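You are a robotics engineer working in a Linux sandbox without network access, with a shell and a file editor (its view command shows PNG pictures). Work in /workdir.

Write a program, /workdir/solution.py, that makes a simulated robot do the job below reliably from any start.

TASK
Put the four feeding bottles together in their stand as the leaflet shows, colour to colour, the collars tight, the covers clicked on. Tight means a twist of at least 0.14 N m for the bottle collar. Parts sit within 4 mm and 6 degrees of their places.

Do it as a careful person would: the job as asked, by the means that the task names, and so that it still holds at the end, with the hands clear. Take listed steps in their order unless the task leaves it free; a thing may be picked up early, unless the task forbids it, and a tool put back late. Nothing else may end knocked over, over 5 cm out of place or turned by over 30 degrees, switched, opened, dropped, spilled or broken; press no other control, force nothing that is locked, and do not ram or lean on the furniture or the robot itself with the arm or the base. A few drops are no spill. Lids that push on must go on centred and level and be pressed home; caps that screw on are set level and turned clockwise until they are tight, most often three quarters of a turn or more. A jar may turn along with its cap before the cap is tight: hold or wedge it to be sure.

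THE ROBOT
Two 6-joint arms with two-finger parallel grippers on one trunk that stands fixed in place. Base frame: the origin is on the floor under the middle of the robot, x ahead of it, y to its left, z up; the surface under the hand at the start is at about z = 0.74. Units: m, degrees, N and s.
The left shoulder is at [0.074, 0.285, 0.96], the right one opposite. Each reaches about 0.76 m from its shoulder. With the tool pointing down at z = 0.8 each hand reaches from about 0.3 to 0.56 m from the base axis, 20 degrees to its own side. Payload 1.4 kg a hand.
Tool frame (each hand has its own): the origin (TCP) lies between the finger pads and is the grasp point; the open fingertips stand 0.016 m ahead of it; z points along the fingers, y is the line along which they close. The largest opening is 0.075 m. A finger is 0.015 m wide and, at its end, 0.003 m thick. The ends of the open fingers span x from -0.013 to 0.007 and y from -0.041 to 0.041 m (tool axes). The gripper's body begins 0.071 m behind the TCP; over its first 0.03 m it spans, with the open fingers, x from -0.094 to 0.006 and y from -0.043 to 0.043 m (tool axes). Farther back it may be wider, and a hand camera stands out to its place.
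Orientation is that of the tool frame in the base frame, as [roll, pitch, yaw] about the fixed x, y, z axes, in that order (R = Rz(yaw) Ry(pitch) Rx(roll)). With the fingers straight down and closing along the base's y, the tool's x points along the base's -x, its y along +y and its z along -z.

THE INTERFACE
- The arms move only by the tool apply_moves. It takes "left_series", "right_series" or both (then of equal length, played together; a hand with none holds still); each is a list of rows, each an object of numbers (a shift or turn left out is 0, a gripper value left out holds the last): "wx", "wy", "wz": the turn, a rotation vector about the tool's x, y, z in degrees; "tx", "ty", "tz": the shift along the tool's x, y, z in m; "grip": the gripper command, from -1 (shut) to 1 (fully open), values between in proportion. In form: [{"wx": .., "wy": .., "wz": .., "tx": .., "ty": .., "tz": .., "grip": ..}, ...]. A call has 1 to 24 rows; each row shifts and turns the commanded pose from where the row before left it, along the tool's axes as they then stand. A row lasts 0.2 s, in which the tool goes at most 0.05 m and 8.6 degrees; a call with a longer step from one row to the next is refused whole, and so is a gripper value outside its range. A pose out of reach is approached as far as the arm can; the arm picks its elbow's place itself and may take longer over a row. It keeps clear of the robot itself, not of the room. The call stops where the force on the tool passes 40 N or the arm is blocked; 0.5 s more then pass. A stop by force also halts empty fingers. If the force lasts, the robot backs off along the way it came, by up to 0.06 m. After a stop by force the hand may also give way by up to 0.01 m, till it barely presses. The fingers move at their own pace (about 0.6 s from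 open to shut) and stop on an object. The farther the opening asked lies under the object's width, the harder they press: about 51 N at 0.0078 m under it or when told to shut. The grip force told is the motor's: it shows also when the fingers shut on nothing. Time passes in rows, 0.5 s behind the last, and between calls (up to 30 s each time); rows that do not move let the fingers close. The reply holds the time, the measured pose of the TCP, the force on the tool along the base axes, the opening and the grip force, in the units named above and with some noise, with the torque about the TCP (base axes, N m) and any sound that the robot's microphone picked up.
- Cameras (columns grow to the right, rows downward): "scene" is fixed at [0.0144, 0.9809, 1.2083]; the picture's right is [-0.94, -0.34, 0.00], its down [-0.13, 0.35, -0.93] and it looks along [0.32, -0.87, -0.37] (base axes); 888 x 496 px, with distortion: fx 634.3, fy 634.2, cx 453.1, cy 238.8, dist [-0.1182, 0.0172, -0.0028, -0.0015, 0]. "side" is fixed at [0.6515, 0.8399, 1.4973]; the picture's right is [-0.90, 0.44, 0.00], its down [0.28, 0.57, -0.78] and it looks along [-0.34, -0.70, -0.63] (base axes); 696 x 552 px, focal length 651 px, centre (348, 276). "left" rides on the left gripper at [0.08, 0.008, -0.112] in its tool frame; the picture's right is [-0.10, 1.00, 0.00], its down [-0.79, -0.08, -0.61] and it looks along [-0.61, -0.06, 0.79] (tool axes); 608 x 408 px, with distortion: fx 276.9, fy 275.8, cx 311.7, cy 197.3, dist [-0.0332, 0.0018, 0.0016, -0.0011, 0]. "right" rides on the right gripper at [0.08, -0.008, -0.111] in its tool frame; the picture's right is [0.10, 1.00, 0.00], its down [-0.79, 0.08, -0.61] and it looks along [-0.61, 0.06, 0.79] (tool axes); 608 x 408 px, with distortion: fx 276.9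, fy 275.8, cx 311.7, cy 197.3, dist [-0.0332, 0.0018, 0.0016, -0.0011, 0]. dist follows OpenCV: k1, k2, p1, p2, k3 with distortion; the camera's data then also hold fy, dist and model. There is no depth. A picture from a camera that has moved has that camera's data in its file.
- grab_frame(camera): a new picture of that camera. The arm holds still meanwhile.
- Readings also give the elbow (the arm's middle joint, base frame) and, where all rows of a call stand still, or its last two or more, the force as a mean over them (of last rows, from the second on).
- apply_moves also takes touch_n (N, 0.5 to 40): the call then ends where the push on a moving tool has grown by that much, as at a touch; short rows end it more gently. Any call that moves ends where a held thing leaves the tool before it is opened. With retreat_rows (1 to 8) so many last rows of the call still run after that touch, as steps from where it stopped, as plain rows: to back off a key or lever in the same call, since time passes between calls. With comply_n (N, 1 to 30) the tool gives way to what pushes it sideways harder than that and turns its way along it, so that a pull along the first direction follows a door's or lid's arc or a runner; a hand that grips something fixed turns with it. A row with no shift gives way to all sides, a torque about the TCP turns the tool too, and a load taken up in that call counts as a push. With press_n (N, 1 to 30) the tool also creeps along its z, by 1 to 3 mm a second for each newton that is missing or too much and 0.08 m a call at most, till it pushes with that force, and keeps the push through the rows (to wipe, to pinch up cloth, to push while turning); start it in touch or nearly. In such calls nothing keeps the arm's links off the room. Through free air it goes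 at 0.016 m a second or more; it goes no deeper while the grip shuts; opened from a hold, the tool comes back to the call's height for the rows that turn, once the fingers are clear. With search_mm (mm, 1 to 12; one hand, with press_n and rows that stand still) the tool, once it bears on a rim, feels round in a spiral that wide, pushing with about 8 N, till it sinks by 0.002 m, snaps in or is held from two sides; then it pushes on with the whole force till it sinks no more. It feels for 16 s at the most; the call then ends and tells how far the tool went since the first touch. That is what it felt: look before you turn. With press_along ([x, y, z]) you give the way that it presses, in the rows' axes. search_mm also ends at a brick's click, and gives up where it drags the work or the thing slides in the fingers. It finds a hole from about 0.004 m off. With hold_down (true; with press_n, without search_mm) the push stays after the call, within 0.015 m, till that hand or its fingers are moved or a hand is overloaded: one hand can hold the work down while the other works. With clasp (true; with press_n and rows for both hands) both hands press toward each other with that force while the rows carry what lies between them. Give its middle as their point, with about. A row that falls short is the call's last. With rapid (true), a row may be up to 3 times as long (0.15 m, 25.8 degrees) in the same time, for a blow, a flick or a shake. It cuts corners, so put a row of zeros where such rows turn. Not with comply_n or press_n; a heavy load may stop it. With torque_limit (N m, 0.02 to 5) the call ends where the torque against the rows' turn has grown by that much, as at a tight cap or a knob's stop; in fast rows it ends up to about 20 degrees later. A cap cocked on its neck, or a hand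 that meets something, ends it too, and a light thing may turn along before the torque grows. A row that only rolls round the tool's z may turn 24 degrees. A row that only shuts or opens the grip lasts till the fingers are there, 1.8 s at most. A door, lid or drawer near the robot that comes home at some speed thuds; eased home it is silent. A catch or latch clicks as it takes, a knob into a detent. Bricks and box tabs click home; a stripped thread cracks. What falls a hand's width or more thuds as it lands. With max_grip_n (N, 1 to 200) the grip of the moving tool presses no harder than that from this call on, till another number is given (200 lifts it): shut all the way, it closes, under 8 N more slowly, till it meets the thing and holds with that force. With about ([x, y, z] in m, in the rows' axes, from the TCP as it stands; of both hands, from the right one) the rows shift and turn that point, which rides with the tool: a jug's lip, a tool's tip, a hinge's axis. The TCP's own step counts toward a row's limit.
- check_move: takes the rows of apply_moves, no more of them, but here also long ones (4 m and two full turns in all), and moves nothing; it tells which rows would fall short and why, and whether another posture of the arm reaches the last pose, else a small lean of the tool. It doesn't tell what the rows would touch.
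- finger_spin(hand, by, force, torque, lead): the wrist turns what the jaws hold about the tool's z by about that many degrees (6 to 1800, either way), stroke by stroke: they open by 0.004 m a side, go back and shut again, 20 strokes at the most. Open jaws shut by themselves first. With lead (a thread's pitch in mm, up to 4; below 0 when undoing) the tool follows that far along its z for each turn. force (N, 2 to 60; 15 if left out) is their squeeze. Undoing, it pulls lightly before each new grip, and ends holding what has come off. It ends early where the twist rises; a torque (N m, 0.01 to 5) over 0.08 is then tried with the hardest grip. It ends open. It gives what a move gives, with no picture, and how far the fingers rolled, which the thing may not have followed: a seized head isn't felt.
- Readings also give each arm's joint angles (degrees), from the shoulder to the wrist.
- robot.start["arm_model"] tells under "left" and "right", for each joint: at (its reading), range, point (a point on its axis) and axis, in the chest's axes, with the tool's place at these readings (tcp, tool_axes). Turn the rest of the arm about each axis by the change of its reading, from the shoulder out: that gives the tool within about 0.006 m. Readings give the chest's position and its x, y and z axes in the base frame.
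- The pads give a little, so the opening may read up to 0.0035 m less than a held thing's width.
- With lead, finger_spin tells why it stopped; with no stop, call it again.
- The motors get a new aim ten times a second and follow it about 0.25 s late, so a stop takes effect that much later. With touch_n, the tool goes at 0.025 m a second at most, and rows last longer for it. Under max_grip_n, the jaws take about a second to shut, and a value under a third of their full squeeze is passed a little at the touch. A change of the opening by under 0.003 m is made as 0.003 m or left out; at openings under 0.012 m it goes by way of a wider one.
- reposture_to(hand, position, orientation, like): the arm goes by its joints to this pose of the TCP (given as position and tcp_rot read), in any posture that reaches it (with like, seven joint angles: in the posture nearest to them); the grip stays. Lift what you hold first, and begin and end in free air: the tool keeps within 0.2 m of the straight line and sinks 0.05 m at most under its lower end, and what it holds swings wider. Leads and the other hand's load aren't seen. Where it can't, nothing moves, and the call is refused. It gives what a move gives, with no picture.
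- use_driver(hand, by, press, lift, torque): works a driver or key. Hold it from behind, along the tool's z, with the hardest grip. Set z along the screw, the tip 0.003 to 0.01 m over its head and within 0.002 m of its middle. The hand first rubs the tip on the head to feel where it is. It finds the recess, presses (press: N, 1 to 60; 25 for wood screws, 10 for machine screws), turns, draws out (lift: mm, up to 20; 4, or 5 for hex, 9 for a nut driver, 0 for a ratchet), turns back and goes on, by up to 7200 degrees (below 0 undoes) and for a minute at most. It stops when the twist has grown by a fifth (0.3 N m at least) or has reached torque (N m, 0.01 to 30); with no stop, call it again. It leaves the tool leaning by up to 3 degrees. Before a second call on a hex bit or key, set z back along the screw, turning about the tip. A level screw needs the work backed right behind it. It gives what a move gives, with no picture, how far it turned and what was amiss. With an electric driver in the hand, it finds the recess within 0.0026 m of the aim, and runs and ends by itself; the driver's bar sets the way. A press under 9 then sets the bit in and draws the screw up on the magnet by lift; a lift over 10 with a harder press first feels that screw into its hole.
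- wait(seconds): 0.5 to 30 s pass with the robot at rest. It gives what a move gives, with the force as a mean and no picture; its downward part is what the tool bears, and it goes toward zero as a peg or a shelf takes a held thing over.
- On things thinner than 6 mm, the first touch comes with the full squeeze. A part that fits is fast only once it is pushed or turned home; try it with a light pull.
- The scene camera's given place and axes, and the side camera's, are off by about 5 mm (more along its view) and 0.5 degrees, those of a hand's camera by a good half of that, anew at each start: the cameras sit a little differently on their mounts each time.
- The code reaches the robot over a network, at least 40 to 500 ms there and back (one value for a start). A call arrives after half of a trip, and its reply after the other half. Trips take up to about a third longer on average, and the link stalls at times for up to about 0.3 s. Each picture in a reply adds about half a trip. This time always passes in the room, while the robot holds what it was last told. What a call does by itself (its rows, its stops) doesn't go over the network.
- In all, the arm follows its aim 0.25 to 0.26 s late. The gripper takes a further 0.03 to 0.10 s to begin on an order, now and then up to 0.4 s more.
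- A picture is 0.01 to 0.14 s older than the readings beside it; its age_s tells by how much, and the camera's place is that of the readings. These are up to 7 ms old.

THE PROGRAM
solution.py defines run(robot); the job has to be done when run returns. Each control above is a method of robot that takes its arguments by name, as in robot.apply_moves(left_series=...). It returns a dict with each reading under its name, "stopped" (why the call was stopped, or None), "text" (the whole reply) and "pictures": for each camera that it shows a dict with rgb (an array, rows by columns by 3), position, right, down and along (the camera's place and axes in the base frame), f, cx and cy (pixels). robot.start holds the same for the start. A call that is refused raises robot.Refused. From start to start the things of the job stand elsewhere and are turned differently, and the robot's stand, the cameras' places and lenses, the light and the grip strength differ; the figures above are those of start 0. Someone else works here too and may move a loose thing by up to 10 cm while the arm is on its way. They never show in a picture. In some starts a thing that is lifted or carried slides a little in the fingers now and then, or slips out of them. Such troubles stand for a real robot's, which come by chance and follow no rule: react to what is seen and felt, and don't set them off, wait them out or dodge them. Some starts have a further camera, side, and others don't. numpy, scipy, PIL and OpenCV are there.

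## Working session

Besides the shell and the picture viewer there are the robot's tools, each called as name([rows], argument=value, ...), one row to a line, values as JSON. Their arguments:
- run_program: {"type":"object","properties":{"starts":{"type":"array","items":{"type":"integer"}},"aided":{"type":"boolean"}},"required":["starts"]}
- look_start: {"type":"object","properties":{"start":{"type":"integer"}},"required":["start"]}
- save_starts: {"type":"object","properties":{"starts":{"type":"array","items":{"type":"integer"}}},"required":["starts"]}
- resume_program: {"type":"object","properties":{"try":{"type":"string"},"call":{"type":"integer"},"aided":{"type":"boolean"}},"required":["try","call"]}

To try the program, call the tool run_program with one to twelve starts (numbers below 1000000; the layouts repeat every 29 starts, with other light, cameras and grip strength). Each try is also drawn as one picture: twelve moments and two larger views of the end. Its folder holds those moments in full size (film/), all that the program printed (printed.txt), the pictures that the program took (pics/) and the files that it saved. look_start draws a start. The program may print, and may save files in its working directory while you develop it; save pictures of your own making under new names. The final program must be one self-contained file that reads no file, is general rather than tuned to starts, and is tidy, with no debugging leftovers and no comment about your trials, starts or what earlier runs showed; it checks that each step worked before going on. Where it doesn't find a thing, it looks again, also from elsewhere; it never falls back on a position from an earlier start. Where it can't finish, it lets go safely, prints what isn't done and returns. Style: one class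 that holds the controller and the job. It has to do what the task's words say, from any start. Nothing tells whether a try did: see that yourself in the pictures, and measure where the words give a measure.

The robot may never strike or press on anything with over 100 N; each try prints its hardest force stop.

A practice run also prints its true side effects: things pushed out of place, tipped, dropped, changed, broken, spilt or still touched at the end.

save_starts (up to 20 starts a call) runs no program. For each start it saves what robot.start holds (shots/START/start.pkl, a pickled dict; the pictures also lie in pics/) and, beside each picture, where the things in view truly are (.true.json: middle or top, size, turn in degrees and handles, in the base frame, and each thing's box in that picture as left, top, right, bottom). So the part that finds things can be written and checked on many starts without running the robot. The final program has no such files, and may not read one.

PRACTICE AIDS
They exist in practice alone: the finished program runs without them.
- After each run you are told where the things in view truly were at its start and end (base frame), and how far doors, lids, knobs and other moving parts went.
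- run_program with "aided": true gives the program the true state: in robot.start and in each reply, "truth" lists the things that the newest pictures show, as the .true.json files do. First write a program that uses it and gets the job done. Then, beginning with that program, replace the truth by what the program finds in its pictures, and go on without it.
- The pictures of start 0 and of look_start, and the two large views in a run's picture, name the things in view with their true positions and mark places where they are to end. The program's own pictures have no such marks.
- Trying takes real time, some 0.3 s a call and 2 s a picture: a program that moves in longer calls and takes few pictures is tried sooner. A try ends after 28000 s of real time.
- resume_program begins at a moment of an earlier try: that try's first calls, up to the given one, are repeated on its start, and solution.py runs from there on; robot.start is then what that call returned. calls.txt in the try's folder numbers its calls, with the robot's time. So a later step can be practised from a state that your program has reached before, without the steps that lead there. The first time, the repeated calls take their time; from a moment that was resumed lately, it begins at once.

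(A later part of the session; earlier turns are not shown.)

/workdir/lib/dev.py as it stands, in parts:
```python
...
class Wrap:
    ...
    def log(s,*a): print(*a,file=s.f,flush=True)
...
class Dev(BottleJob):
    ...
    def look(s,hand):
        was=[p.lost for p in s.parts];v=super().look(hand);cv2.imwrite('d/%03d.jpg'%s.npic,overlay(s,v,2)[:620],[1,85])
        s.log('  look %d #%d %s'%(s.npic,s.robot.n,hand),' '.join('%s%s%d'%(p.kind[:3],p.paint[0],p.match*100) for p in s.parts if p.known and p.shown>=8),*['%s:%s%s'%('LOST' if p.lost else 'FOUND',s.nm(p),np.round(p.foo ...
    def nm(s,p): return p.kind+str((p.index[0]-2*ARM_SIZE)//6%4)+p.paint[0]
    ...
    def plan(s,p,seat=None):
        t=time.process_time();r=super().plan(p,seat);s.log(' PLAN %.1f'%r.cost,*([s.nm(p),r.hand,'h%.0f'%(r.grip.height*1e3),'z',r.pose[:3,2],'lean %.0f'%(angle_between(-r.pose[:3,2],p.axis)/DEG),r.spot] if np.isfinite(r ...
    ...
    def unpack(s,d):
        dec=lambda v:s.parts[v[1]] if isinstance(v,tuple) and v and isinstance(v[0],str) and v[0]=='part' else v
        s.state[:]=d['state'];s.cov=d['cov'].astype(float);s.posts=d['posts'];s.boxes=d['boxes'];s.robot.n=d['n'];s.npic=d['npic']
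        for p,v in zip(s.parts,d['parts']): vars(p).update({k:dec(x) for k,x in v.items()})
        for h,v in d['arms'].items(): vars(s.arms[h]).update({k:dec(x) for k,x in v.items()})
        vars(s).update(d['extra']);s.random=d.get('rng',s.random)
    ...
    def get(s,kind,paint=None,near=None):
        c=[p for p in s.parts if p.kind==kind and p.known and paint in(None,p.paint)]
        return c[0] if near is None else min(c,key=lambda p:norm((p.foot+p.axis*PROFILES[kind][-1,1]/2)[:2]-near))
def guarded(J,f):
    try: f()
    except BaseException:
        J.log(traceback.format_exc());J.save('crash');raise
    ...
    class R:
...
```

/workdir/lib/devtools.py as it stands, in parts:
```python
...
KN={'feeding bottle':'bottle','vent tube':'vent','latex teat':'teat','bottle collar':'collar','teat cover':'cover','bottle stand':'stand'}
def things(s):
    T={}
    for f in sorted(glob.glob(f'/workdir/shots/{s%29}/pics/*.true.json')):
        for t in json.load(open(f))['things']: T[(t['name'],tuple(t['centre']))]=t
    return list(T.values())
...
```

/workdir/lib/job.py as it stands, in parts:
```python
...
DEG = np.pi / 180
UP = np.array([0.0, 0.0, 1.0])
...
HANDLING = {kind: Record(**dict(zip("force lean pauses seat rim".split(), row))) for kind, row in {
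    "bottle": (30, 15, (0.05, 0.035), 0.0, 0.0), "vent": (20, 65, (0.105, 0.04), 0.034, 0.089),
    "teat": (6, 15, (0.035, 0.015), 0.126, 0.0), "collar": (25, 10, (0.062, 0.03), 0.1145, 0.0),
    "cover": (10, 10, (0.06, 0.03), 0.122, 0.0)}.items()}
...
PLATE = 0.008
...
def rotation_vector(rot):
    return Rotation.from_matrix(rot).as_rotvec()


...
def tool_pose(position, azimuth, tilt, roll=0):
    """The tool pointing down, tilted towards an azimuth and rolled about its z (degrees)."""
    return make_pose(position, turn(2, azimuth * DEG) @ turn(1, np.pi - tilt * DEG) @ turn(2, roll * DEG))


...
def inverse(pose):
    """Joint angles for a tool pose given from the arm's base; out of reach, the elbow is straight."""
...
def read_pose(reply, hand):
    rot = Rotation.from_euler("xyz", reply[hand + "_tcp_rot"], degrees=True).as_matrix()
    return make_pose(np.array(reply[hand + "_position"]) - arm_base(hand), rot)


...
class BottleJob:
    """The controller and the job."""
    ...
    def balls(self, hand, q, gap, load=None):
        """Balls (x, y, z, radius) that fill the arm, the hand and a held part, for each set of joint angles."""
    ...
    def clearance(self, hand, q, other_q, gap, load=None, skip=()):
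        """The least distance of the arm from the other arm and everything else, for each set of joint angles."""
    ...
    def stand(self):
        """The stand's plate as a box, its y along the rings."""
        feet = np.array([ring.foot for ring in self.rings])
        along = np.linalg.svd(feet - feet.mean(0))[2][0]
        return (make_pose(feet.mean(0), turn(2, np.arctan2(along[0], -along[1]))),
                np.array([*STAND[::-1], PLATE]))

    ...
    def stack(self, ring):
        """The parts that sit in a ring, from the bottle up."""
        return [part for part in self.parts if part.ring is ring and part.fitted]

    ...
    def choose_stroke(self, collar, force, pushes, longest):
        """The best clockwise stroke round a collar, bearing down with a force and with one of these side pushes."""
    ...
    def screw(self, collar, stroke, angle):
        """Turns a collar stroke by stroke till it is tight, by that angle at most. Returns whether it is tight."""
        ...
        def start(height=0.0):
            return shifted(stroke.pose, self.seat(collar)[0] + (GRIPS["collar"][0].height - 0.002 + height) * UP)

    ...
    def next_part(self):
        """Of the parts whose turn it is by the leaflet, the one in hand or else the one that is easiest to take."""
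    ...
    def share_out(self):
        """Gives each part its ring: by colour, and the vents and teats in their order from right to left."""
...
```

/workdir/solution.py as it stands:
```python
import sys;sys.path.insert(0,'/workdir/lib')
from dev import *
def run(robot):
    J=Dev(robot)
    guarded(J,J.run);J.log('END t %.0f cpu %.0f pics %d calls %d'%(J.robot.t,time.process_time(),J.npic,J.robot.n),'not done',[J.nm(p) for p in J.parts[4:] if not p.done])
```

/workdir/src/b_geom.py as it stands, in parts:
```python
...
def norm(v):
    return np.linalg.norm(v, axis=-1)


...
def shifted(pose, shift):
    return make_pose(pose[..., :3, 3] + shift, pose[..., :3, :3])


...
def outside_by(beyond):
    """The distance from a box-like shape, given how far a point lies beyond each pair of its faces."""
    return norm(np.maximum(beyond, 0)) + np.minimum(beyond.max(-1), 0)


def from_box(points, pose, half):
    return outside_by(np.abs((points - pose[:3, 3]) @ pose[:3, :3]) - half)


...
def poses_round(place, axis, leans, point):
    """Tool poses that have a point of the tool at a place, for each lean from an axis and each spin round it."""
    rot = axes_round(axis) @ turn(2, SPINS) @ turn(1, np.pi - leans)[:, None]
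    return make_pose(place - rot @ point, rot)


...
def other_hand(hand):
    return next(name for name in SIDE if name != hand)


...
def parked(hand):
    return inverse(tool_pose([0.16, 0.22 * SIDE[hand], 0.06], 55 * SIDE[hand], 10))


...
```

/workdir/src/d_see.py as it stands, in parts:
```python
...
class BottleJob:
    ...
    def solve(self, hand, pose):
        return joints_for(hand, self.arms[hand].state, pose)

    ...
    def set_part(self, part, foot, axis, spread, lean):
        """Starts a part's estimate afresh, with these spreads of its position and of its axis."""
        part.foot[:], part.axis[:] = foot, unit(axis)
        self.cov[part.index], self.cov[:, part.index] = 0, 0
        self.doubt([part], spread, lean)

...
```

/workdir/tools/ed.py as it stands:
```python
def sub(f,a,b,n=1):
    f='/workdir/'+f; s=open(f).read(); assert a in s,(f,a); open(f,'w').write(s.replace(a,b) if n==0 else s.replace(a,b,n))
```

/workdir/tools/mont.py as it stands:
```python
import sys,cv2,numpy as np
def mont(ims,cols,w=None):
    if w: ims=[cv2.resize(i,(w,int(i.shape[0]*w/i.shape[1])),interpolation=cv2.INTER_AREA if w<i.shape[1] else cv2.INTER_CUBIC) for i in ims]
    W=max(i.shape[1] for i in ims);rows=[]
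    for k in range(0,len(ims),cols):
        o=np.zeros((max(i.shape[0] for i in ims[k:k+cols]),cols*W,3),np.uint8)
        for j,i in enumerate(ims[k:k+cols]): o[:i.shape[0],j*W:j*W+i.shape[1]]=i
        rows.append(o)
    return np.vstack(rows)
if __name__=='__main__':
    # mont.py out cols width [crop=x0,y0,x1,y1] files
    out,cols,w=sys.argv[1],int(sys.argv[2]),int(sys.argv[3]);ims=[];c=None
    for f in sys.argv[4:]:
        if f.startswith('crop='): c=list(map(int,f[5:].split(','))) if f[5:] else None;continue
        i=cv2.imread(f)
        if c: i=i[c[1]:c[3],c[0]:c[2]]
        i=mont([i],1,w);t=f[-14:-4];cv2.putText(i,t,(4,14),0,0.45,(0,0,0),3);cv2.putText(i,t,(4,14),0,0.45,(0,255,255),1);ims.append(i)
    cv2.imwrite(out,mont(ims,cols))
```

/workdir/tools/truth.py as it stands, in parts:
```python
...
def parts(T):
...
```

```bash
cd /workdir; cat > tools/why.py <<'E'
"""why.py run start name : why a part can't be picked (after the earlier kinds are fitted)"""
import sys;sys.path.insert(0,'/workdir/lib');sys.path.insert(0,'/workdir/tools')
from dev import *
os.chdir('/tmp')
def load(run,s,ck=None):
    class Rb: start=pickle.load(open('/workdir/shots/%d/start.pkl'%(s%29),'rb'))
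    J=Dev(Rb());J.keep=0;J.log=lambda *a:None
    f=f'/workdir/runs/{run}_start{s}/ck_{ck}.pkl' if ck else sorted(glob.glob(f'/workdir/runs/{run}_start{s}/ck_*.pkl'),key=os.path.getmtime)[0]
    J.unpack(pickle.load(open(f,'rb')));J.surveyed=True
    if J.work_area is None: feet=np.array([p.foot for p in J.parts if p.known]);J.work_area=feet.min(0)+.04,feet.max(0)
    if J.parts[4].ring is None: J.share_out()
    return J
def limiter(J,hand,q,gap,skip=()):
    c,r=J.balls(hand,q[None],gap);c=c[0];R={'table':c[:,2]-TABLE+.003}
    for n,(kind,foot,axis) in [(J.nm(p),(p.kind,p.foot,p.axis)) for p in J.parts if p.known and not any(p is o for o in skip)]+[('post%d'%i,p) for i,p in enumerate(J.posts)]:
        o=c-foot;al=o@axis;out=norm(o-al[:,None]*axis)
        R[n]=np.min([outside_by(np.stack([out-ra,np.maximum(s-al,al-e)],-1)) for ra,s,e in HULLS[kind]],0)
    for n,b in {**J.boxes,'stand':J.stand()}.items(): R[n]=from_box(c,*b)
    n=min(R,key=lambda n:(R[n]-r).min());return n,(R[n]-r).argmin()
def why(J,hand,poses,ways,gap,skip=()):
    P=poses.reshape(-1,4,4);W=np.broadcast_to(ways,poses.shape[:-2]+(3,)).reshape(-1,3);ok=P[:,2,2]<.2;P=P[ok];W=W[ok]
    q=J.solve(hand,shifted(P[:,None],np.array([[0],[.2],[.55],[1]])*W[:,None]));m=np.minimum(q-JOINT_LOW,JOINT_HIGH-q)
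    m0=m[:,0].min(1);mm=m.min((1,2));i=mm.argmax()
    o='  %s at-grip ok %d, with way %d (best margin %.0f joint %d)'%(hand,(m0>1.5*DEG).sum(),(mm>1.5*DEG).sum(),mm[i]/DEG,m[i].min(0).argmin())
    ok=mm>1.5*DEG
    if ok.any():
        room=np.array([J.clearance(hand,q[ok,k],parked(other_hand(hand)),gap,skip=skip) for k in range(4)]);i=room.min(0).argmax();k=room[:,i].argmin()
        o+=' best room %.1f at stage %d %s z %s'%(room[k,i]*1e3,k,limiter(J,hand,q[ok][i,k],gap,skip),P[ok][i,:3,2])
    print(o)
def whypart(J,p):
    print(J.nm(p),p.foot*1e3,p.axis,'ring',p.ring.foot*1e3)
    for g in GRIPS[p.kind]:
        print(' grip',g.height);poses=poses_round(p.foot+g.height*p.axis,p.axis,LEANS,PINCH)
        for h in SIDE: why(J,h,poses,-STANDOFF*poses[...,:3,2],g.opening)
    g=GRIPS[p.kind][0];print(' fit');poses=poses_round(J.seat(p)[0]+g.height*UP,UP,LEANS,PINCH)
    for h in SIDE: why(J,h,poses,HANDLING[p.kind].pauses[0]*UP,g.opening,[p])
if __name__=='__main__':
    J=load(sys.argv[1],int(sys.argv[2]))
    while p:=J.next_part():
        if p.lost: p.setbacks=99;continue
        seat=J.seat(p)[0]
        if J.plan(p,seat).cost==np.inf: whypart(J,p)
        J.set_part(p,seat,UP,.001,.01);p.fitted=p.done=True
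E
for s in 22 1 26 8; do echo == $s; python3 tools/why.py 023 $s; done
```

```text
== 22
vent2p [153.23 301.06 733.3 ] [ 0.77 -0.53  0.35] ring [441.82  80.93 739.99]
 grip 0.09
  left at-grip ok 683, with way 448 (best margin 33 joint 2) best room 0.5 at stage 0 ('post2', np.int64(32)) z [ 0.01 -0.01 -1.  ]
  right at-grip ok 346, with way 286 (best margin 47 joint 4) best room -0.3 at stage 1 ('post2', np.int64(35)) z [-0.54  0.46 -0.71]
 grip 0.08
  left at-grip ok 735, with way 461 (best margin 33 joint 2) best room -1.5 at stage 0 ('post2', np.int64(38)) z [-0.32 -0.14 -0.94]
  right at-grip ok 349, with way 285 (best margin 47 joint 5) best room -3.1 at stage 0 ('post2', np.int64(38)) z [ 0.09  0.31 -0.95]
 grip 0.058
  left at-grip ok 817, with way 498 (best margin 32 joint 2) best room -2.7 at stage 0 ('vent2p', np.int64(37)) z [ 0.02  0.18 -0.98]
  right at-grip ok 348, with way 293 (best margin 47 joint 4) best room -4.2 at stage 0 ('vent2p', np.int64(37)) z [ 0.02  0.35 -0.94]
 fit
  left at-grip ok 481, with way 300 (best margin 52 joint 2) best room 3.7 at stage 0 ('bottle1b', np.int64(29)) z [ 0.75 -0.43 -0.5 ]
  right at-grip ok 219, with way 165 (best margin 57 joint 2) best room 3.7 at stage 0 ('bottle1b', np.int64(29)) z [ 0.66  0.56 -0.5 ]
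== 1
vent0p [599.81  28.91 744.02] [-0.95  0.27  0.14] ring [433.12  -9.28 740.07]
 grip 0.09
  left at-grip ok 279, with way 222 (best margin 60 joint 2) best room 1.3 at stage 0 ('table', np.int64(23)) z [-0.   -0.5  -0.87]
  right at-grip ok 389, with way 325 (best margin 56 joint 2) best room -1.4 at stage 0 ('bottle0p', np.int64(18)) z [ 0.21  0.28 -0.94]
 grip 0.08
  left at-grip ok 290, with way 221 (best margin 60 joint 2) best room -0.3 at stage 0 ('table', np.int64(23)) z [ 0.06 -0.65 -0.76]
  right at-grip ok 385, with way 324 (best margin 56 joint 5) best room -3.3 at stage 0 ('bottle0p', np.int64(18)) z [ 0.21  0.28 -0.94]
 grip 0.058
  left at-grip ok 321, with way 227 (best margin 58 joint 2) best room 1.6 at stage 0 ('table', np.int64(23)) z [ 0.06 -0.65 -0.76]
  right at-grip ok 373, with way 320 (best margin 55 joint 1) best room -7.3 at stage 1 ('bottle1b', np.int64(17)) z [ 0.42  0.35 -0.84]
 fit
  left at-grip ok 373, with way 228 (best margin 57 joint 2) best room 3.7 at stage 0 ('bottle1b', np.int64(29)) z [ 0.66 -0.56 -0.5 ]
  right at-grip ok 438, with way 251 (best margin 56 joint 2) best room 3.7 at stage 0 ('bottle1b', np.int64(30)) z [ 0.66  0.56 -0.5 ]
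vent1p [512.08 -18.14 744.74] [0.99 0.08 0.14] ring [ 432.05 -189.67  740.21]
 grip 0.09
  left at-grip ok 253, with way 162 (best margin 49 joint 1) best room -5.3 at stage 0 ('table', np.int64(23)) z [ 0.31 -0.83 -0.46]
  right at-grip ok 201, with way 149 (best margin 54 joint 1) best room -3.9 at stage 0 ('table', np.int64(24)) z [ 0.2   0.77 -0.6 ]
 grip 0.08
  left at-grip ok 251, with way 168 (best margin 51 joint 1) best room -2.8 at stage 0 ('table', np.int64(23)) z [ 0.23 -0.85 -0.48]
  right at-grip ok 192, with way 150 (best margin 55 joint 1) best room -1.9 at stage 0 ('table', np.int64(24)) z [ 0.2   0.77 -0.6 ]
 grip 0.058
  left at-grip ok 243, with way 165 (best margin 53 joint 1) best room -9.7 at stage 0 ('ring0p', np.int64(18)) z [ 0.13 -0.93 -0.34]
  right at-grip ok 191, with way 153 (best margin 57 joint 1) best room -5.1 at stage 0 ('bottle2y', np.int64(18)) z [ 0.11  0.78 -0.62]
 fit
  left at-grip ok 145, with way 119 (best margin 55 joint 2) best room 3.7 at stage 0 ('bottle3g', np.int64(30)) z [ 0.56 -0.66 -0.5 ]
  right at-grip ok 533, with way 406 (best margin 44 joint 2) best room 3.7 at stage 0 ('bottle3g', np.int64(30)) z [ 0.81  0.3  -0.5 ]
== 26
vent1p [165.1  -17.94 741.04] [0.69 0.7  0.17] ring [ 545.45 -175.41  740.11]
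 grip 0.09
  left at-grip ok 520, with way 348 (best margin 43 joint 2) best room -1.8 at stage 0 ('vent2p', np.int64(20)) z [-0.52  0.12 -0.85]
  right at-grip ok 231, with way 180 (best margin 56 joint 2) best room -2.6 at stage 0 ('post0', np.int64(44)) z [-0.24  0.66 -0.71]
 grip 0.08
  left at-grip ok 538, with way 362 (best margin 44 joint 0) best room -4.4 at stage 0 ('vent2p', np.int64(22)) z [-0.4  -0.2  -0.89]
  right at-grip ok 234, with way 180 (best margin 54 joint 3) best room -2.9 at stage 0 ('table', np.int64(24)) z [-0.4   0.68 -0.62]
 grip 0.058
  left at-grip ok 540, with way 375 (best margin 44 joint 3) best room 1.2 at stage 0 ('vent1p', np.int64(35)) z [-0.52  0.12 -0.85]
  right at-grip ok 249, with way 187 (best margin 52 joint 3) best room 0.2 at stage 0 ('table', np.int64(24)) z [-0.36  0.55 -0.75]
 fit
  left at-grip ok 88, with way 74 (best margin 43 joint 2) best room 3.7 at stage 0 ('bottle0p', np.int64(30)) z [ 0.66 -0.56 -0.5 ]
  right at-grip ok 357, with way 217 (best margin 57 joint 2) best room 3.7 at stage 0 ('bottle0p', np.int64(29)) z [ 0.85  0.15 -0.5 ]
== 8
vent0p [583.82 159.72 744.64] [0.99 0.02 0.14] ring [530.88   1.37 740.03]
 grip 0.09
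  left at-grip ok 257, with way 162 (best margin 49 joint 1) best room -7.4 at stage 0 ('table', np.int64(53)) z [ 0.48 -0.84 -0.25]
  right at-grip ok 0, with way 0 (best margin -21 joint 2)
 grip 0.08
  left at-grip ok 248, with way 161 (best margin 50 joint 1) best room -2.0 at stage 0 ('bottle0p', np.int64(18)) z [ 0.44 -0.71 -0.55]
  right at-grip ok 0, with way 0 (best margin -9 joint 2)
 grip 0.058
  left at-grip ok 224, with way 162 (best margin 53 joint 1) best room 1.6 at stage 0 ('bottle0p', np.int64(18)) z [ 0.54  0.17 -0.82]
  right at-grip ok 21, with way 21 (best margin 10 joint 2) best room -40.7 at stage 1 ('bottle2y', np.int64(14)) z [ 0.85  0.46 -0.25]
 fit
  left at-grip ok 202, with way 153 (best margin 59 joint 2) best room 3.7 at stage 0 ('bottle2y', np.int64(30)) z [ 0.75 -0.43 -0.5 ]
  right at-grip ok 204, with way 156 (best margin 59 joint 2) best room 3.7 at stage 0 ('bottle2y', np.int64(29)) z [ 0.75  0.43 -0.5 ]
teat2y [732.42 -50.38 740.13] [0. 0. 1.] ring [532.96  91.65 740.02]
 grip 0.0135
  left at-grip ok 0, with way 0 (best margin -21 joint 2)
  right at-grip ok 46, with way 46 (best margin 25 joint 2) best room -27.9 at stage 0 ('table', np.int64(18)) z [ 0.69  0.58 -0.42]
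 grip 0.032
  left at-grip ok 0, with way 0 (best margin -7 joint 2)
  right at-grip ok 51, with way 51 (best margin 27 joint 2) best room -9.4 at stage 0 ('table', np.int64(18)) z [ 0.78  0.45 -0.42]
 fit
  left at-grip ok 276, with way 240 (best margin 62 joint 2) best room 10.4 at stage 0 ('vent3p', np.int64(29)) z [ 0.87 -0.5   0.  ]
  right at-grip ok 146, with way 141 (best margin 61 joint 3) best room 10.4 at stage 0 ('vent3p', np.int64(29)) z [0.87 0.5  0.  ]
collar1b [690.36  37.21 739.8 ] [0. 0. 1.] ring [532.96  91.65 740.02]
 grip 0.011
  left at-grip ok 80, with way 73 (best margin 35 joint 2) best room -18.1 at stage 1 ('ring2y', np.int64(18)) z [ 0.82  0.   -0.57]
  right at-grip ok 47, with way 47 (best margin 26 joint 2) best room -28.6 at stage 0 ('stand', np.int64(18)) z [ 0.75  0.43 -0.5 ]
 grip 0.011
  left at-grip ok 80, with way 73 (best margin 35 joint 2) best room -18.1 at stage 1 ('ring2y', np.int64(18)) z [ 0.82  0.   -0.57]
  right at-grip ok 47, with way 47 (best margin 26 joint 2) best room -28.6 at stage 0 ('stand', np.int64(18)) z [ 0.75  0.43 -0.5 ]
 fit
  left at-grip ok 285, with way 226 (best margin 61 joint 2) best room 12.1 at stage 0 ('bottle1b', np.int64(30)) z [ 0.81 -0.3  -0.5 ]
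  right at-grip ok 149, with way 133 (best margin 58 joint 3) best room 12.1 at stage 0 ('bottle1b', np.int64(29)) z [ 0.81  0.3  -0.5 ]
cover2y [ 795.58 -332.86  739.99] [0. 0. 1.] ring [530.88   1.37 740.03]
 grip 0.02
  left at-grip ok 0, with way 0 (best margin -21 joint 2)
  right at-grip ok 24, with way 24 (best margin 16 joint 2) best room -34.6 at stage 0 ('table', np.int64(18)) z [ 0.93 -0.16 -0.34]
 grip 0.038
  left at-grip ok 0, with way 0 (best margin -21 joint 2)
  right at-grip ok 29, with way 29 (best margin 19 joint 2) best room -16.6 at stage 0 ('table', np.int64(18)) z [ 0.93  0.16 -0.34]
 fit
  left at-grip ok 198, with way 170 (best margin 62 joint 2) best room 9.4 at stage 0 ('collar2y', np.int64(30)) z [ 0.93 -0.34 -0.17]
  right at-grip ok 198, with way 171 (best margin 62 joint 2) best room 9.4 at stage 0 ('collar2y', np.int64(29)) z [ 0.93  0.34 -0.17]
```

```bash
cd /workdir; cat > /tmp/t4.py <<'E'
import sys;sys.path.insert(0,'/workdir/lib')
from dev import *
for s in range(29):
    T=things(s);st=[t for t in T if t['name']=='bottle stand'][0]
    far=sorted([(min(norm(np.array(t['centre'][:2])-[.06,.3*k]) for k in(1,-1)),t['name'],np.round(t['centre'],2).tolist()) for t in T if t['name'] in KN],reverse=True)
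    print(s,len(T),np.round(st['centre'],2),st.get('turn_deg',st.get('turn')),*['%.2f %s %s;'%f for f in far[:3]])
E
python3 /tmp/t4.py; python3 tools/mont.py v/a.jpg 2 900 $(ls shots/8/pics/*.png)
```

```text
0 16 [0.48 0.01 0.76] None 0.54 bottle collar [0.59, -0.36, 0.75]; 0.52 feeding bottle [0.58, 0.32, 0.8]; 0.52 bottle stand [0.48, 0.01, 0.76];
1 16 [ 0.43 -0.05  0.76] None 0.60 feeding bottle [0.61, 0.07, 0.8]; 0.58 feeding bottle [0.64, 0.34, 0.8]; 0.58 vent tube [0.56, -0.01, 0.75];
2 16 [0.49 0.07 0.76] None 0.69 latex teat [0.74, -0.17, 0.76]; 0.63 vent tube [0.61, 0.01, 0.75]; 0.60 teat cover [0.64, -0.12, 0.76];
3 16 [0.44 0.04 0.76] None 0.62 latex teat [0.66, -0.15, 0.76]; 0.52 feeding bottle [0.57, 0.18, 0.8]; 0.52 latex teat [0.54, 0.11, 0.76];
4 16 [0.48 0.05 0.76] None 0.63 latex teat [0.63, -0.04, 0.76]; 0.58 feeding bottle [0.64, 0.33, 0.8]; 0.58 feeding bottle [0.59, 0.08, 0.8];
5 16 [ 0.49 -0.08  0.76] None 0.60 bottle collar [0.6, -0.04, 0.75]; 0.59 teat cover [0.61, 0.08, 0.76]; 0.56 feeding bottle [0.62, 0.36, 0.8];
6 16 [0.59 0.08 0.76] None 0.57 bottle stand [0.59, 0.08, 0.76]; 0.56 feeding bottle [0.61, 0.37, 0.8]; 0.53 teat cover [0.59, -0.31, 0.76];
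7 16 [ 0.48 -0.05  0.76] None 0.59 feeding bottle [0.61, 0.07, 0.8]; 0.54 vent tube [0.58, -0.17, 0.75]; 0.52 bottle collar [0.49, -0.6, 0.75];
8 16 [0.52 0.04 0.76] None 0.70 latex teat [0.72, -0.05, 0.76]; 0.67 bottle collar [0.68, 0.03, 0.75]; 0.64 bottle collar [0.68, -0.16, 0.75];
9 16 [0.43 0.   0.76] None 0.64 bottle collar [0.64, -0.02, 0.75]; 0.60 feeding bottle [0.61, 0.05, 0.8]; 0.57 feeding bottle [0.62, 0.42, 0.8];
10 16 [0.41 0.17 0.76] None 0.56 teat cover [0.57, -0.05, 0.76]; 0.50 bottle collar [0.52, 0.1, 0.75]; 0.49 feeding bottle [0.55, 0.34, 0.8];
11 16 [ 0.46 -0.04  0.76] None 0.67 teat cover [0.68, -0.56, 0.76]; 0.67 feeding bottle [0.72, 0.18, 0.8]; 0.61 vent tube [0.6, 0.02, 0.75];
12 16 [0.55 0.02 0.76] None 0.57 bottle stand [0.55, 0.02, 0.76]; 0.48 latex teat [0.43, 0.0, 0.76]; 0.43 feeding bottle [0.49, 0.29, 0.8];
13 16 [0.4  0.13 0.76] None 0.63 teat cover [0.64, -0.08, 0.76]; 0.56 vent tube [0.58, 0.09, 0.75]; 0.55 feeding bottle [0.59, 0.44, 0.8];
14 16 [0.42 0.12 0.76] None 0.54 teat cover [0.57, -0.12, 0.76]; 0.53 feeding bottle [0.47, 0.64, 0.8]; 0.53 feeding bottle [0.53, 0.54, 0.8];
15 16 [0.42 0.11 0.76] None 0.62 teat cover [0.6, -0.0, 0.76]; 0.59 latex teat [0.6, 0.07, 0.76]; 0.54 feeding bottle [0.58, 0.45, 0.8];
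16 16 [ 0.46 -0.03  0.76] None 0.60 bottle collar [0.66, -0.33, 0.75]; 0.59 feeding bottle [0.64, 0.35, 0.8]; 0.57 vent tube [0.56, 0.04, 0.75];
17 16 [0.48 0.   0.76] None 0.63 vent tube [0.62, 0.01, 0.75]; 0.60 teat cover [0.63, -0.5, 0.76]; 0.59 feeding bottle [0.64, 0.17, 0.8];
18 16 [0.46 0.08 0.76] None 0.63 feeding bottle [0.66, 0.11, 0.8]; 0.60 bottle collar [0.6, -0.04, 0.75]; 0.60 teat cover [0.66, -0.24, 0.76];
19 16 [0.43 0.1  0.76] None 0.64 feeding bottle [0.7, 0.32, 0.8]; 0.57 bottle collar [0.59, -0.08, 0.75]; 0.57 teat cover [0.58, 0.08, 0.76];
20 16 [0.44 0.11 0.76] None 0.58 feeding bottle [0.59, 0.52, 0.8]; 0.56 bottle collar [0.62, -0.22, 0.75]; 0.55 feeding bottle [0.54, 0.02, 0.8];
21 16 [0.48 0.13 0.76] None 0.65 feeding bottle [0.68, 0.48, 0.8]; 0.64 latex teat [0.7, -0.24, 0.76]; 0.58 bottle collar [0.6, 0.08, 0.75];
22 16 [0.44 0.03 0.76] None 0.61 feeding bottle [0.66, 0.41, 0.8]; 0.55 teat cover [0.55, 0.05, 0.76]; 0.53 feeding bottle [0.57, 0.14, 0.8];
23 16 [0.48 0.15 0.76] None 0.63 feeding bottle [0.69, 0.3, 0.8]; 0.61 latex teat [0.67, -0.32, 0.76]; 0.59 bottle collar [0.6, 0.08, 0.75];
24 16 [0.45 0.11 0.76] None 0.64 latex teat [0.67, 0.11, 0.76]; 0.54 feeding bottle [0.6, 0.31, 0.8]; 0.52 bottle collar [0.57, -0.39, 0.75];
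25 16 [0.43 0.   0.76] None 0.54 teat cover [0.58, -0.13, 0.76]; 0.54 vent tube [0.57, 0.14, 0.75]; 0.52 feeding bottle [0.58, 0.27, 0.8];
26 16 [ 0.48 -0.05  0.76] None 0.49 latex teat [0.47, -0.56, 0.76]; 0.48 bottle stand [0.48, -0.05, 0.76]; 0.46 feeding bottle [0.52, 0.34, 0.8];
27 16 [0.43 0.05 0.76] None 0.55 latex teat [0.55, -0.05, 0.76]; 0.55 feeding bottle [0.59, 0.16, 0.8]; 0.53 vent tube [0.54, 0.07, 0.75];
28 16 [0.43 0.15 0.76] None 0.61 latex teat [0.64, -0.12, 0.76]; 0.59 feeding bottle [0.58, 0.57, 0.8]; 0.53 teat cover [0.54, -0.07, 0.76];
```

```bash
cd /workdir; python3 - <<'E'
import json,glob,pickle
for f in sorted(glob.glob('shots/8/pics/*.true.json'))[:2]:
    d=json.load(open(f));print(f,[k for k in d]);print(d['things'][:3])
st=pickle.load(open('shots/8/start.pkl','rb'))
for j in st['arm_model']['left']['joints']: print(j)
E
grep -n "truth" -r tools/*.py lib/exp.py | head; ls runs | head -30 | tr '\n' ' '
```

```text
shots/8/pics/000_left.true.json ['time_s', 'things']
[{'name': 'bottle stand', 'centre': [0.516, 0.044, 0.758], 'size': [0.36, 0.088, 0.036], 'yaw': -91.0, 'tilt': 0, 'foot_top_z': [0.74, 0.776], 'box': [105, 169, 348, 236]}, {'name': 'feeding bottle', 'centre': [0.502, 0.504, 0.802], 'size': [0.05, 0.05, 0.124], 'yaw': 113.0, 'tilt': 0, 'foot_top_z': [0.74, 0.864], 'box': [526, 161, 629, 240]}, {'name': 'vent tube', 'centre': [0.411, 0.199, 0.755], 'size': [0.034, 0.034, 0.098], 'yaw': -26.0, 'tilt': 87, 'foot_top_z': [0.732, 0.777], 'box': [285, 115, 364, 156]}]
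shots/8/pics/000_right.true.json ['time_s', 'things']
[{'name': 'bottle stand', 'centre': [0.516, 0.044, 0.758], 'size': [0.36, 0.088, 0.036], 'yaw': -91.0, 'tilt': 0, 'foot_top_z': [0.74, 0.776], 'box': [484, 192, 629, 247]}, {'name': 'feeding bottle', 'centre': [0.502, 0.504, 0.802], 'size': [0.05, 0.05, 0.124], 'yaw': 113.0, 'tilt': 0, 'foot_top_z': [0.74, 0.864]}, {'name': 'vent tube', 'centre': [0.411, 0.199, 0.755], 'size': [0.034, 0.034, 0.098], 'yaw': -26.0, 'tilt': 87, 'foot_top_z': [0.732, 0.777]}]
tools/calib.py:2:from truth import *
lib/exp.py:38:def truth(J,*names):
lib/exp.py:39:    for t in J.robot.truth or []:
003_start0 004_start0 004_start3 004_start8 005_start0 006_start0 006_start1 006_start2 006_start3 006_start4 006_start5 006_start6 006_start7 006_start8 006_start9 007_start0 008_start0 009_start0 010_start0 011_start0 012_start0 013_start0 014_start0 015_start0 016_start0 017_start0 018_start0 019_start0 020_start0 021_start0 Traceback (most recent call last):
  File "<stdin>", line 5, in <module>
KeyError: 'joints'
```

View /workdir/v/a.jpg

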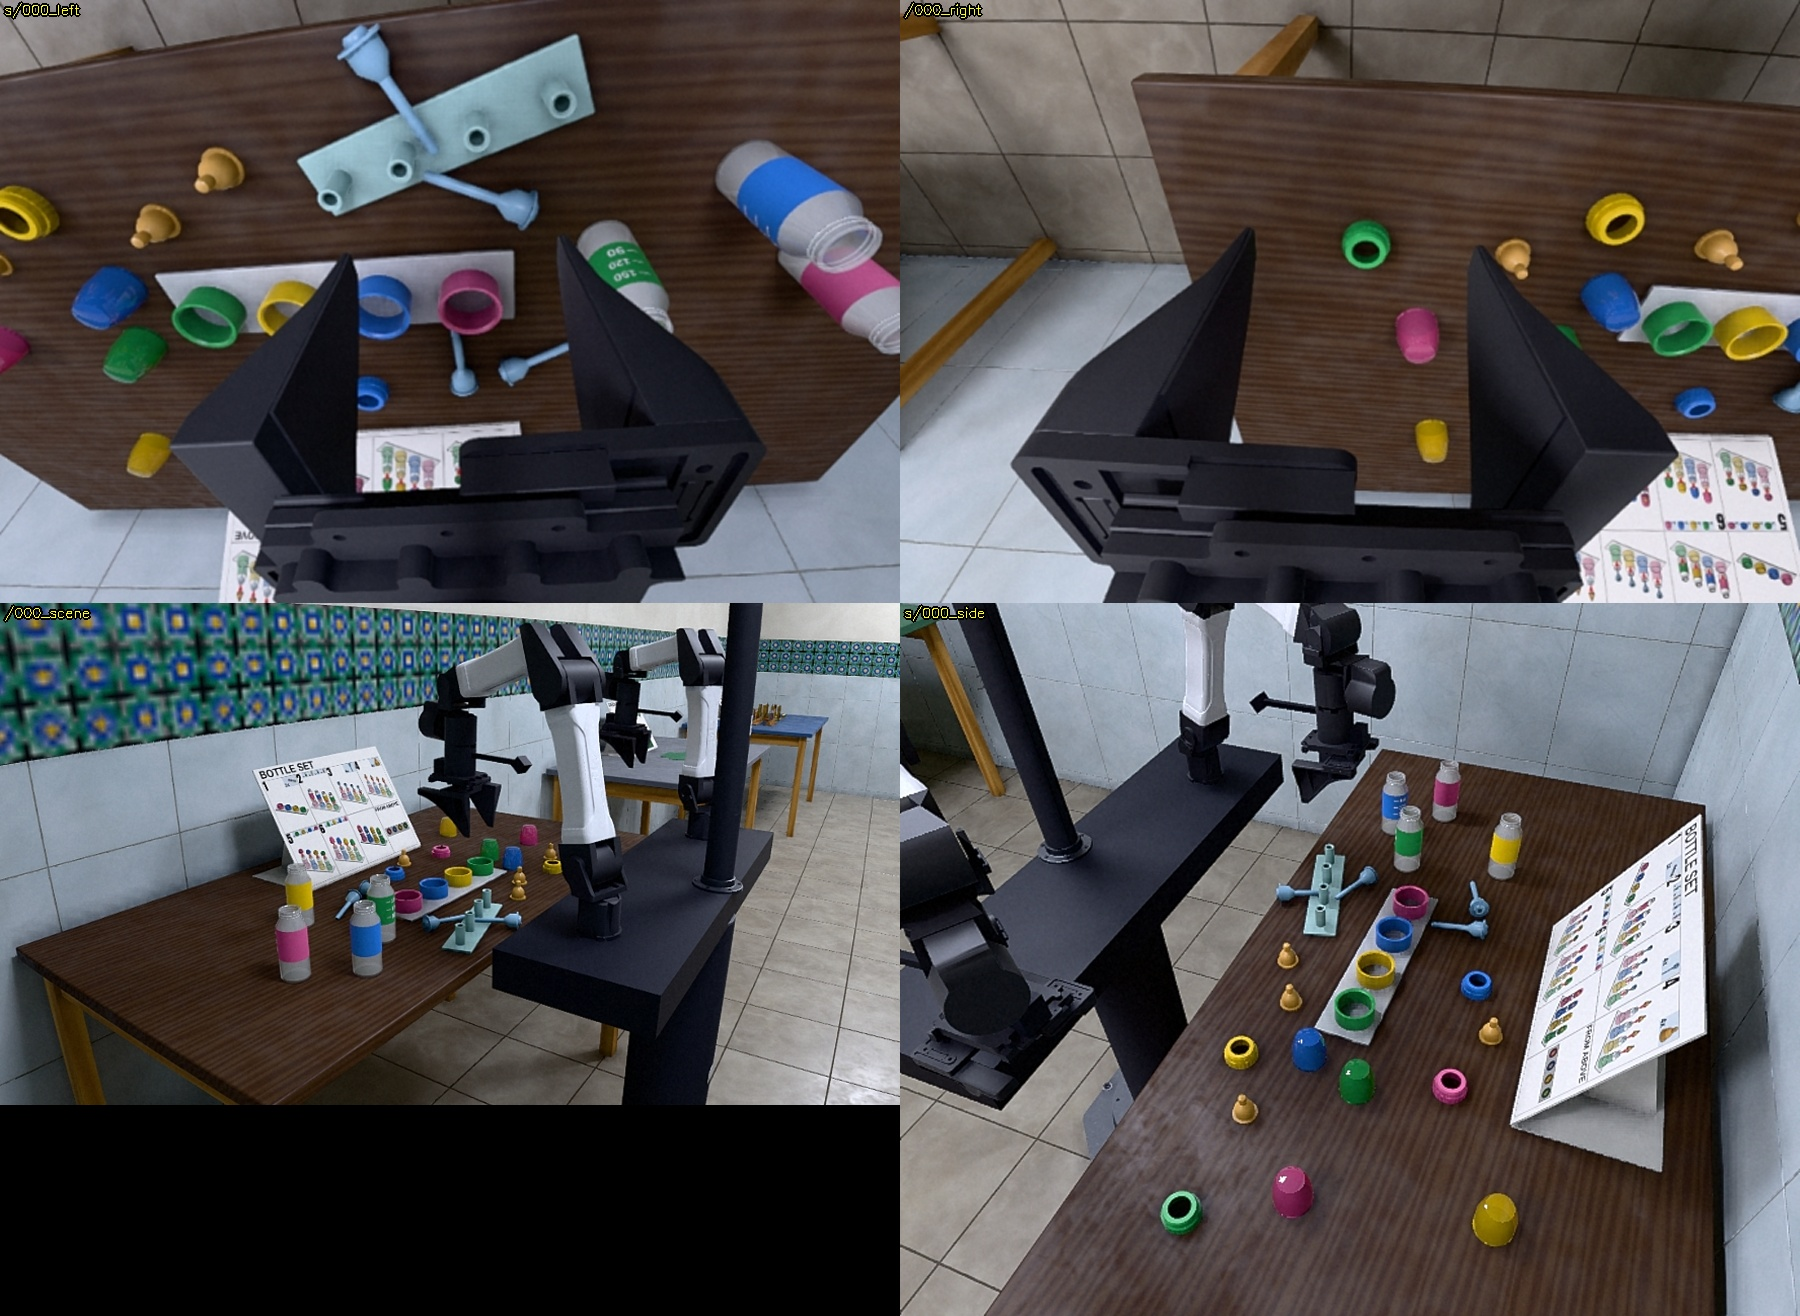

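```bash
cd /workdir; python3 - <<'E'
import pickle
st=pickle.load(open('shots/8/start.pkl','rb'))
m=st['arm_model']['left'];print(m)
E
sed -n 30,59p lib/exp.py; grep -n "elbow\|joint" -i tools/kerr.py | head -5
```

```text
{'at': [18.13, 16.47, 0.0, 90.64, 73.8, 90.36, 18.12], 'range': [[-148.0, 173.0], [-88.0, 118.0], [0.0, 0.0], [2.0, 175.0], [-88.0, 88.0], [2.0, 178.0], [-118.0, 118.0]], 'point': [[0.06, 0.3, -0.0409], [0.079, 0.2938, 0.0], [0.079, 0.2938, 0.0], [0.1501, 0.2705, 0.2532], [0.3894, 0.1921, 0.2385], [0.4259, 0.1802, 0.1638], [0.3879, 0.1929, 0.1292]], 'axis': [[0.0, 0.0, -1.0], [0.3112, 0.9504, 0.0], [0.0, 0.0, 0.0], [0.3112, 0.9504, 0.0], [0.3112, 0.9504, 0.0], [0.9502, -0.3111, -0.0157], [0.013, -0.0108, 0.9999]], 'slides': [False, False, False, False, False, False, False], 'tcp': [0.3422, 0.1943, -0.0012], 'tool_axes': [[-0.9999, 0.0001, 0.013], [0.0003, 0.9999, 0.0108], [-0.013, 0.0108, -0.9999]]}
    f,a=J.where(part);how=HANDLING[part.kind];J.set_gap(h,how.opening);part.hand=None;J.arms[h].held=None
    J.log('released at',f*1e3,a*100)
    if foot is None:
        t=RESTING_TILTS[part.kind][0]*DEG;a=unit(a*[1,1,0])*np.sin(t)+np.cos(t)*UP;f[2]=TABLE+resting_height(part.kind,a);J.set_part(part,f,a,[.004,.004,.0005],np.array([[.005],[.005],[.1]])*(t>0))
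    else: J.set_part(part,foot,UP,[.003,.003,.004],.06)
    T=J.tool(h);J.glide(h,shifted(T,-.05*T[:3,2]));J.look(h);show(J,part)
def show(J,*parts):
    for p in parts: J.log('SHOW',p.kind,p.foot*1e3,p.axis*100,'match',round(p.match,2),'sd',np.sqrt(np.diag(J.cov)[p.index])*1e3)
def truth(J,*names):
    for t in J.robot.truth or []:
        if KN.get(t['name']) in names: J.log('TRUTH',*[v for k,v in t.items() if k not in('box',)]) if t['centre'][2]>.805 or 'stand' in t['name'] else 0
def spun(pose,foot,angles,axis=UP):
    R=rotation(np.asarray(angles)[...,None]*axis);return make_pose(foot-R@foot,R)@pose
def sweep(J,h,pose,foot,gap,skip):
    ang=np.arange(-240,241,5)*DEG;q=J.solve(h,spun(pose,foot,ang));ok=(np.minimum(q-JOINT_LOW,JOINT_HIGH-q).min(1)>3*DEG)&(J.clearance(h,q,gap,skip=skip)>.003)
    lo=hi=48
    while lo>0 and ok[lo-1]: lo-=1
    while hi<96 and ok[hi+1]: hi+=1
    return ang[lo],ang[hi]
def spin(J,h,foot,angle,rate=7,**k):
    n=int(abs(angle)/(rate*DEG))+1;T=J.tool(h);P=spun(T,foot,np.arange(0,n+1)/n*angle);P=forward(J.solve(h,P))[1];J.arms[h].aim=P[0];return J.play(h,P[1:],**k)
KJ=np.array([80,80,80,10,10,10.])
def bearing(J,h,poses,point,push):
    q=J.solve(h,poses);z=lambda q:(forward(q)[1]@np.r_[point,1])[...,2]
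    dz=(z(q[:,None]+1e-6*np.eye(6))-z(q)[:,None])/1e-6
    return q,q-np.reshape(push,(-1,1))*dz/KJ
def push_through(J,h,poses,point,push,**k):
    q,qc=bearing(J,h,poses,point,push);P=forward(qc)[1];st=J.play(h,P,**k)
    if not st: J.arms[h].aim=P[-1]
    J.log('   dev',(J.joints(h)-q[-1])/DEG,'ff',(qc-q)[-1]/DEG,'miss',J.miss(h,poses[-1],point)[0]*1e3);return st
17:        a=canon(h,c.r[h+'_joint angles']);P,A=axes(h,a)
```

```bash
cd /workdir; python3 - <<'E'
import sys;sys.path.insert(0,'tools')
from ed import sub
sub('lib/dev.py',"s.npic+=1;return v","s.npic+=1;s.tell();return v\n    watch=None\n    def tell(s):\n        if s.watch is None or not s.robot.truth: return\n        s.log('  TRUTH',*['%s %s yaw %.0f tilt %.0f;'%(KN[t['name']],np.round(np.array(t['centre'])*1e3),t['yaw'],t['tilt']) for t in s.robot.truth if t['name']=='bottle stand' or KN.get(t['name']) in('bottle','collar') and norm((t['centre']-s.watch.foot)[:2])<.04])\n    def tighten(s,p):\n        s.watch=p.ring\n        try: super().tighten(p)\n        finally: s.watch=None")
E
cat > tools/wedge.py <<'E'
import sys;sys.path.insert(0,'/workdir/lib')
from dev import *
import job
class X(Dev):
    cap=700
    def share_out(s):
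        super().share_out();ring=s.rings[0]
        for kind in HANDLING:
            c=[p for p in s.parts if p.kind==kind and not p.lost and (kind in('vent','teat') or p.paint=='pink')]
            best=min(c,key=lambda p:BottleJob.plan(s,p,ring.foot+(PLATE+HANDLING[kind].seat)*UP).cost)
            for p in s.parts:
                if p.kind==kind: p.setbacks=99*(p is not best)
            best.ring=ring
    def click(s,cover): pass
    def tighten(s,p):
        try: super().tighten(p)
        except RuntimeError as e: s.log('TROUBLE real tighten',e)
        s.watch=p.ring;job.TIGHT_TORQUE=0.6
        pose=s.stand()[0];inward=pose[:3,1]*np.sign(pose[:3,1]@(pose[:3,3]-p.ring.foot))
        for push in (2,4,6):
            s.log('MARGIN',push)
            try: s.screw(p,s.choose_stroke(p,15,[push*inward,-push*inward],70*DEG),DEG)
            except RuntimeError as e: s.log('TROUBLE',e)
        s.watch=None;s.parts[20].setbacks=99
def run(robot):
    J=X(robot)
    guarded(J,J.run)
    J.reach=[]
    for h in ['right']:
        cur=read_pose(J.reply,h)
        for r in (.70,.71,.715,.72,.725,.73):
            P=tool_pose([r,0,-.18],0,58);st=np.linalg.inv(cur)@P
            row=dict(zip(("tx","ty","tz","wx","wy","wz"),np.r_[st[:3,3],rotation_vector(st[:3,:3])/DEG].tolist()))
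            J.log('REACH',r,inverse(P)/DEG,robot.check_move(right_series=[row])['text'][:200])
    J.log('END t %.0f cpu %.0f'%(J.robot.t,time.process_time()))
E
cp tools/wedge.py solution.py
```

```text
(no output)
```

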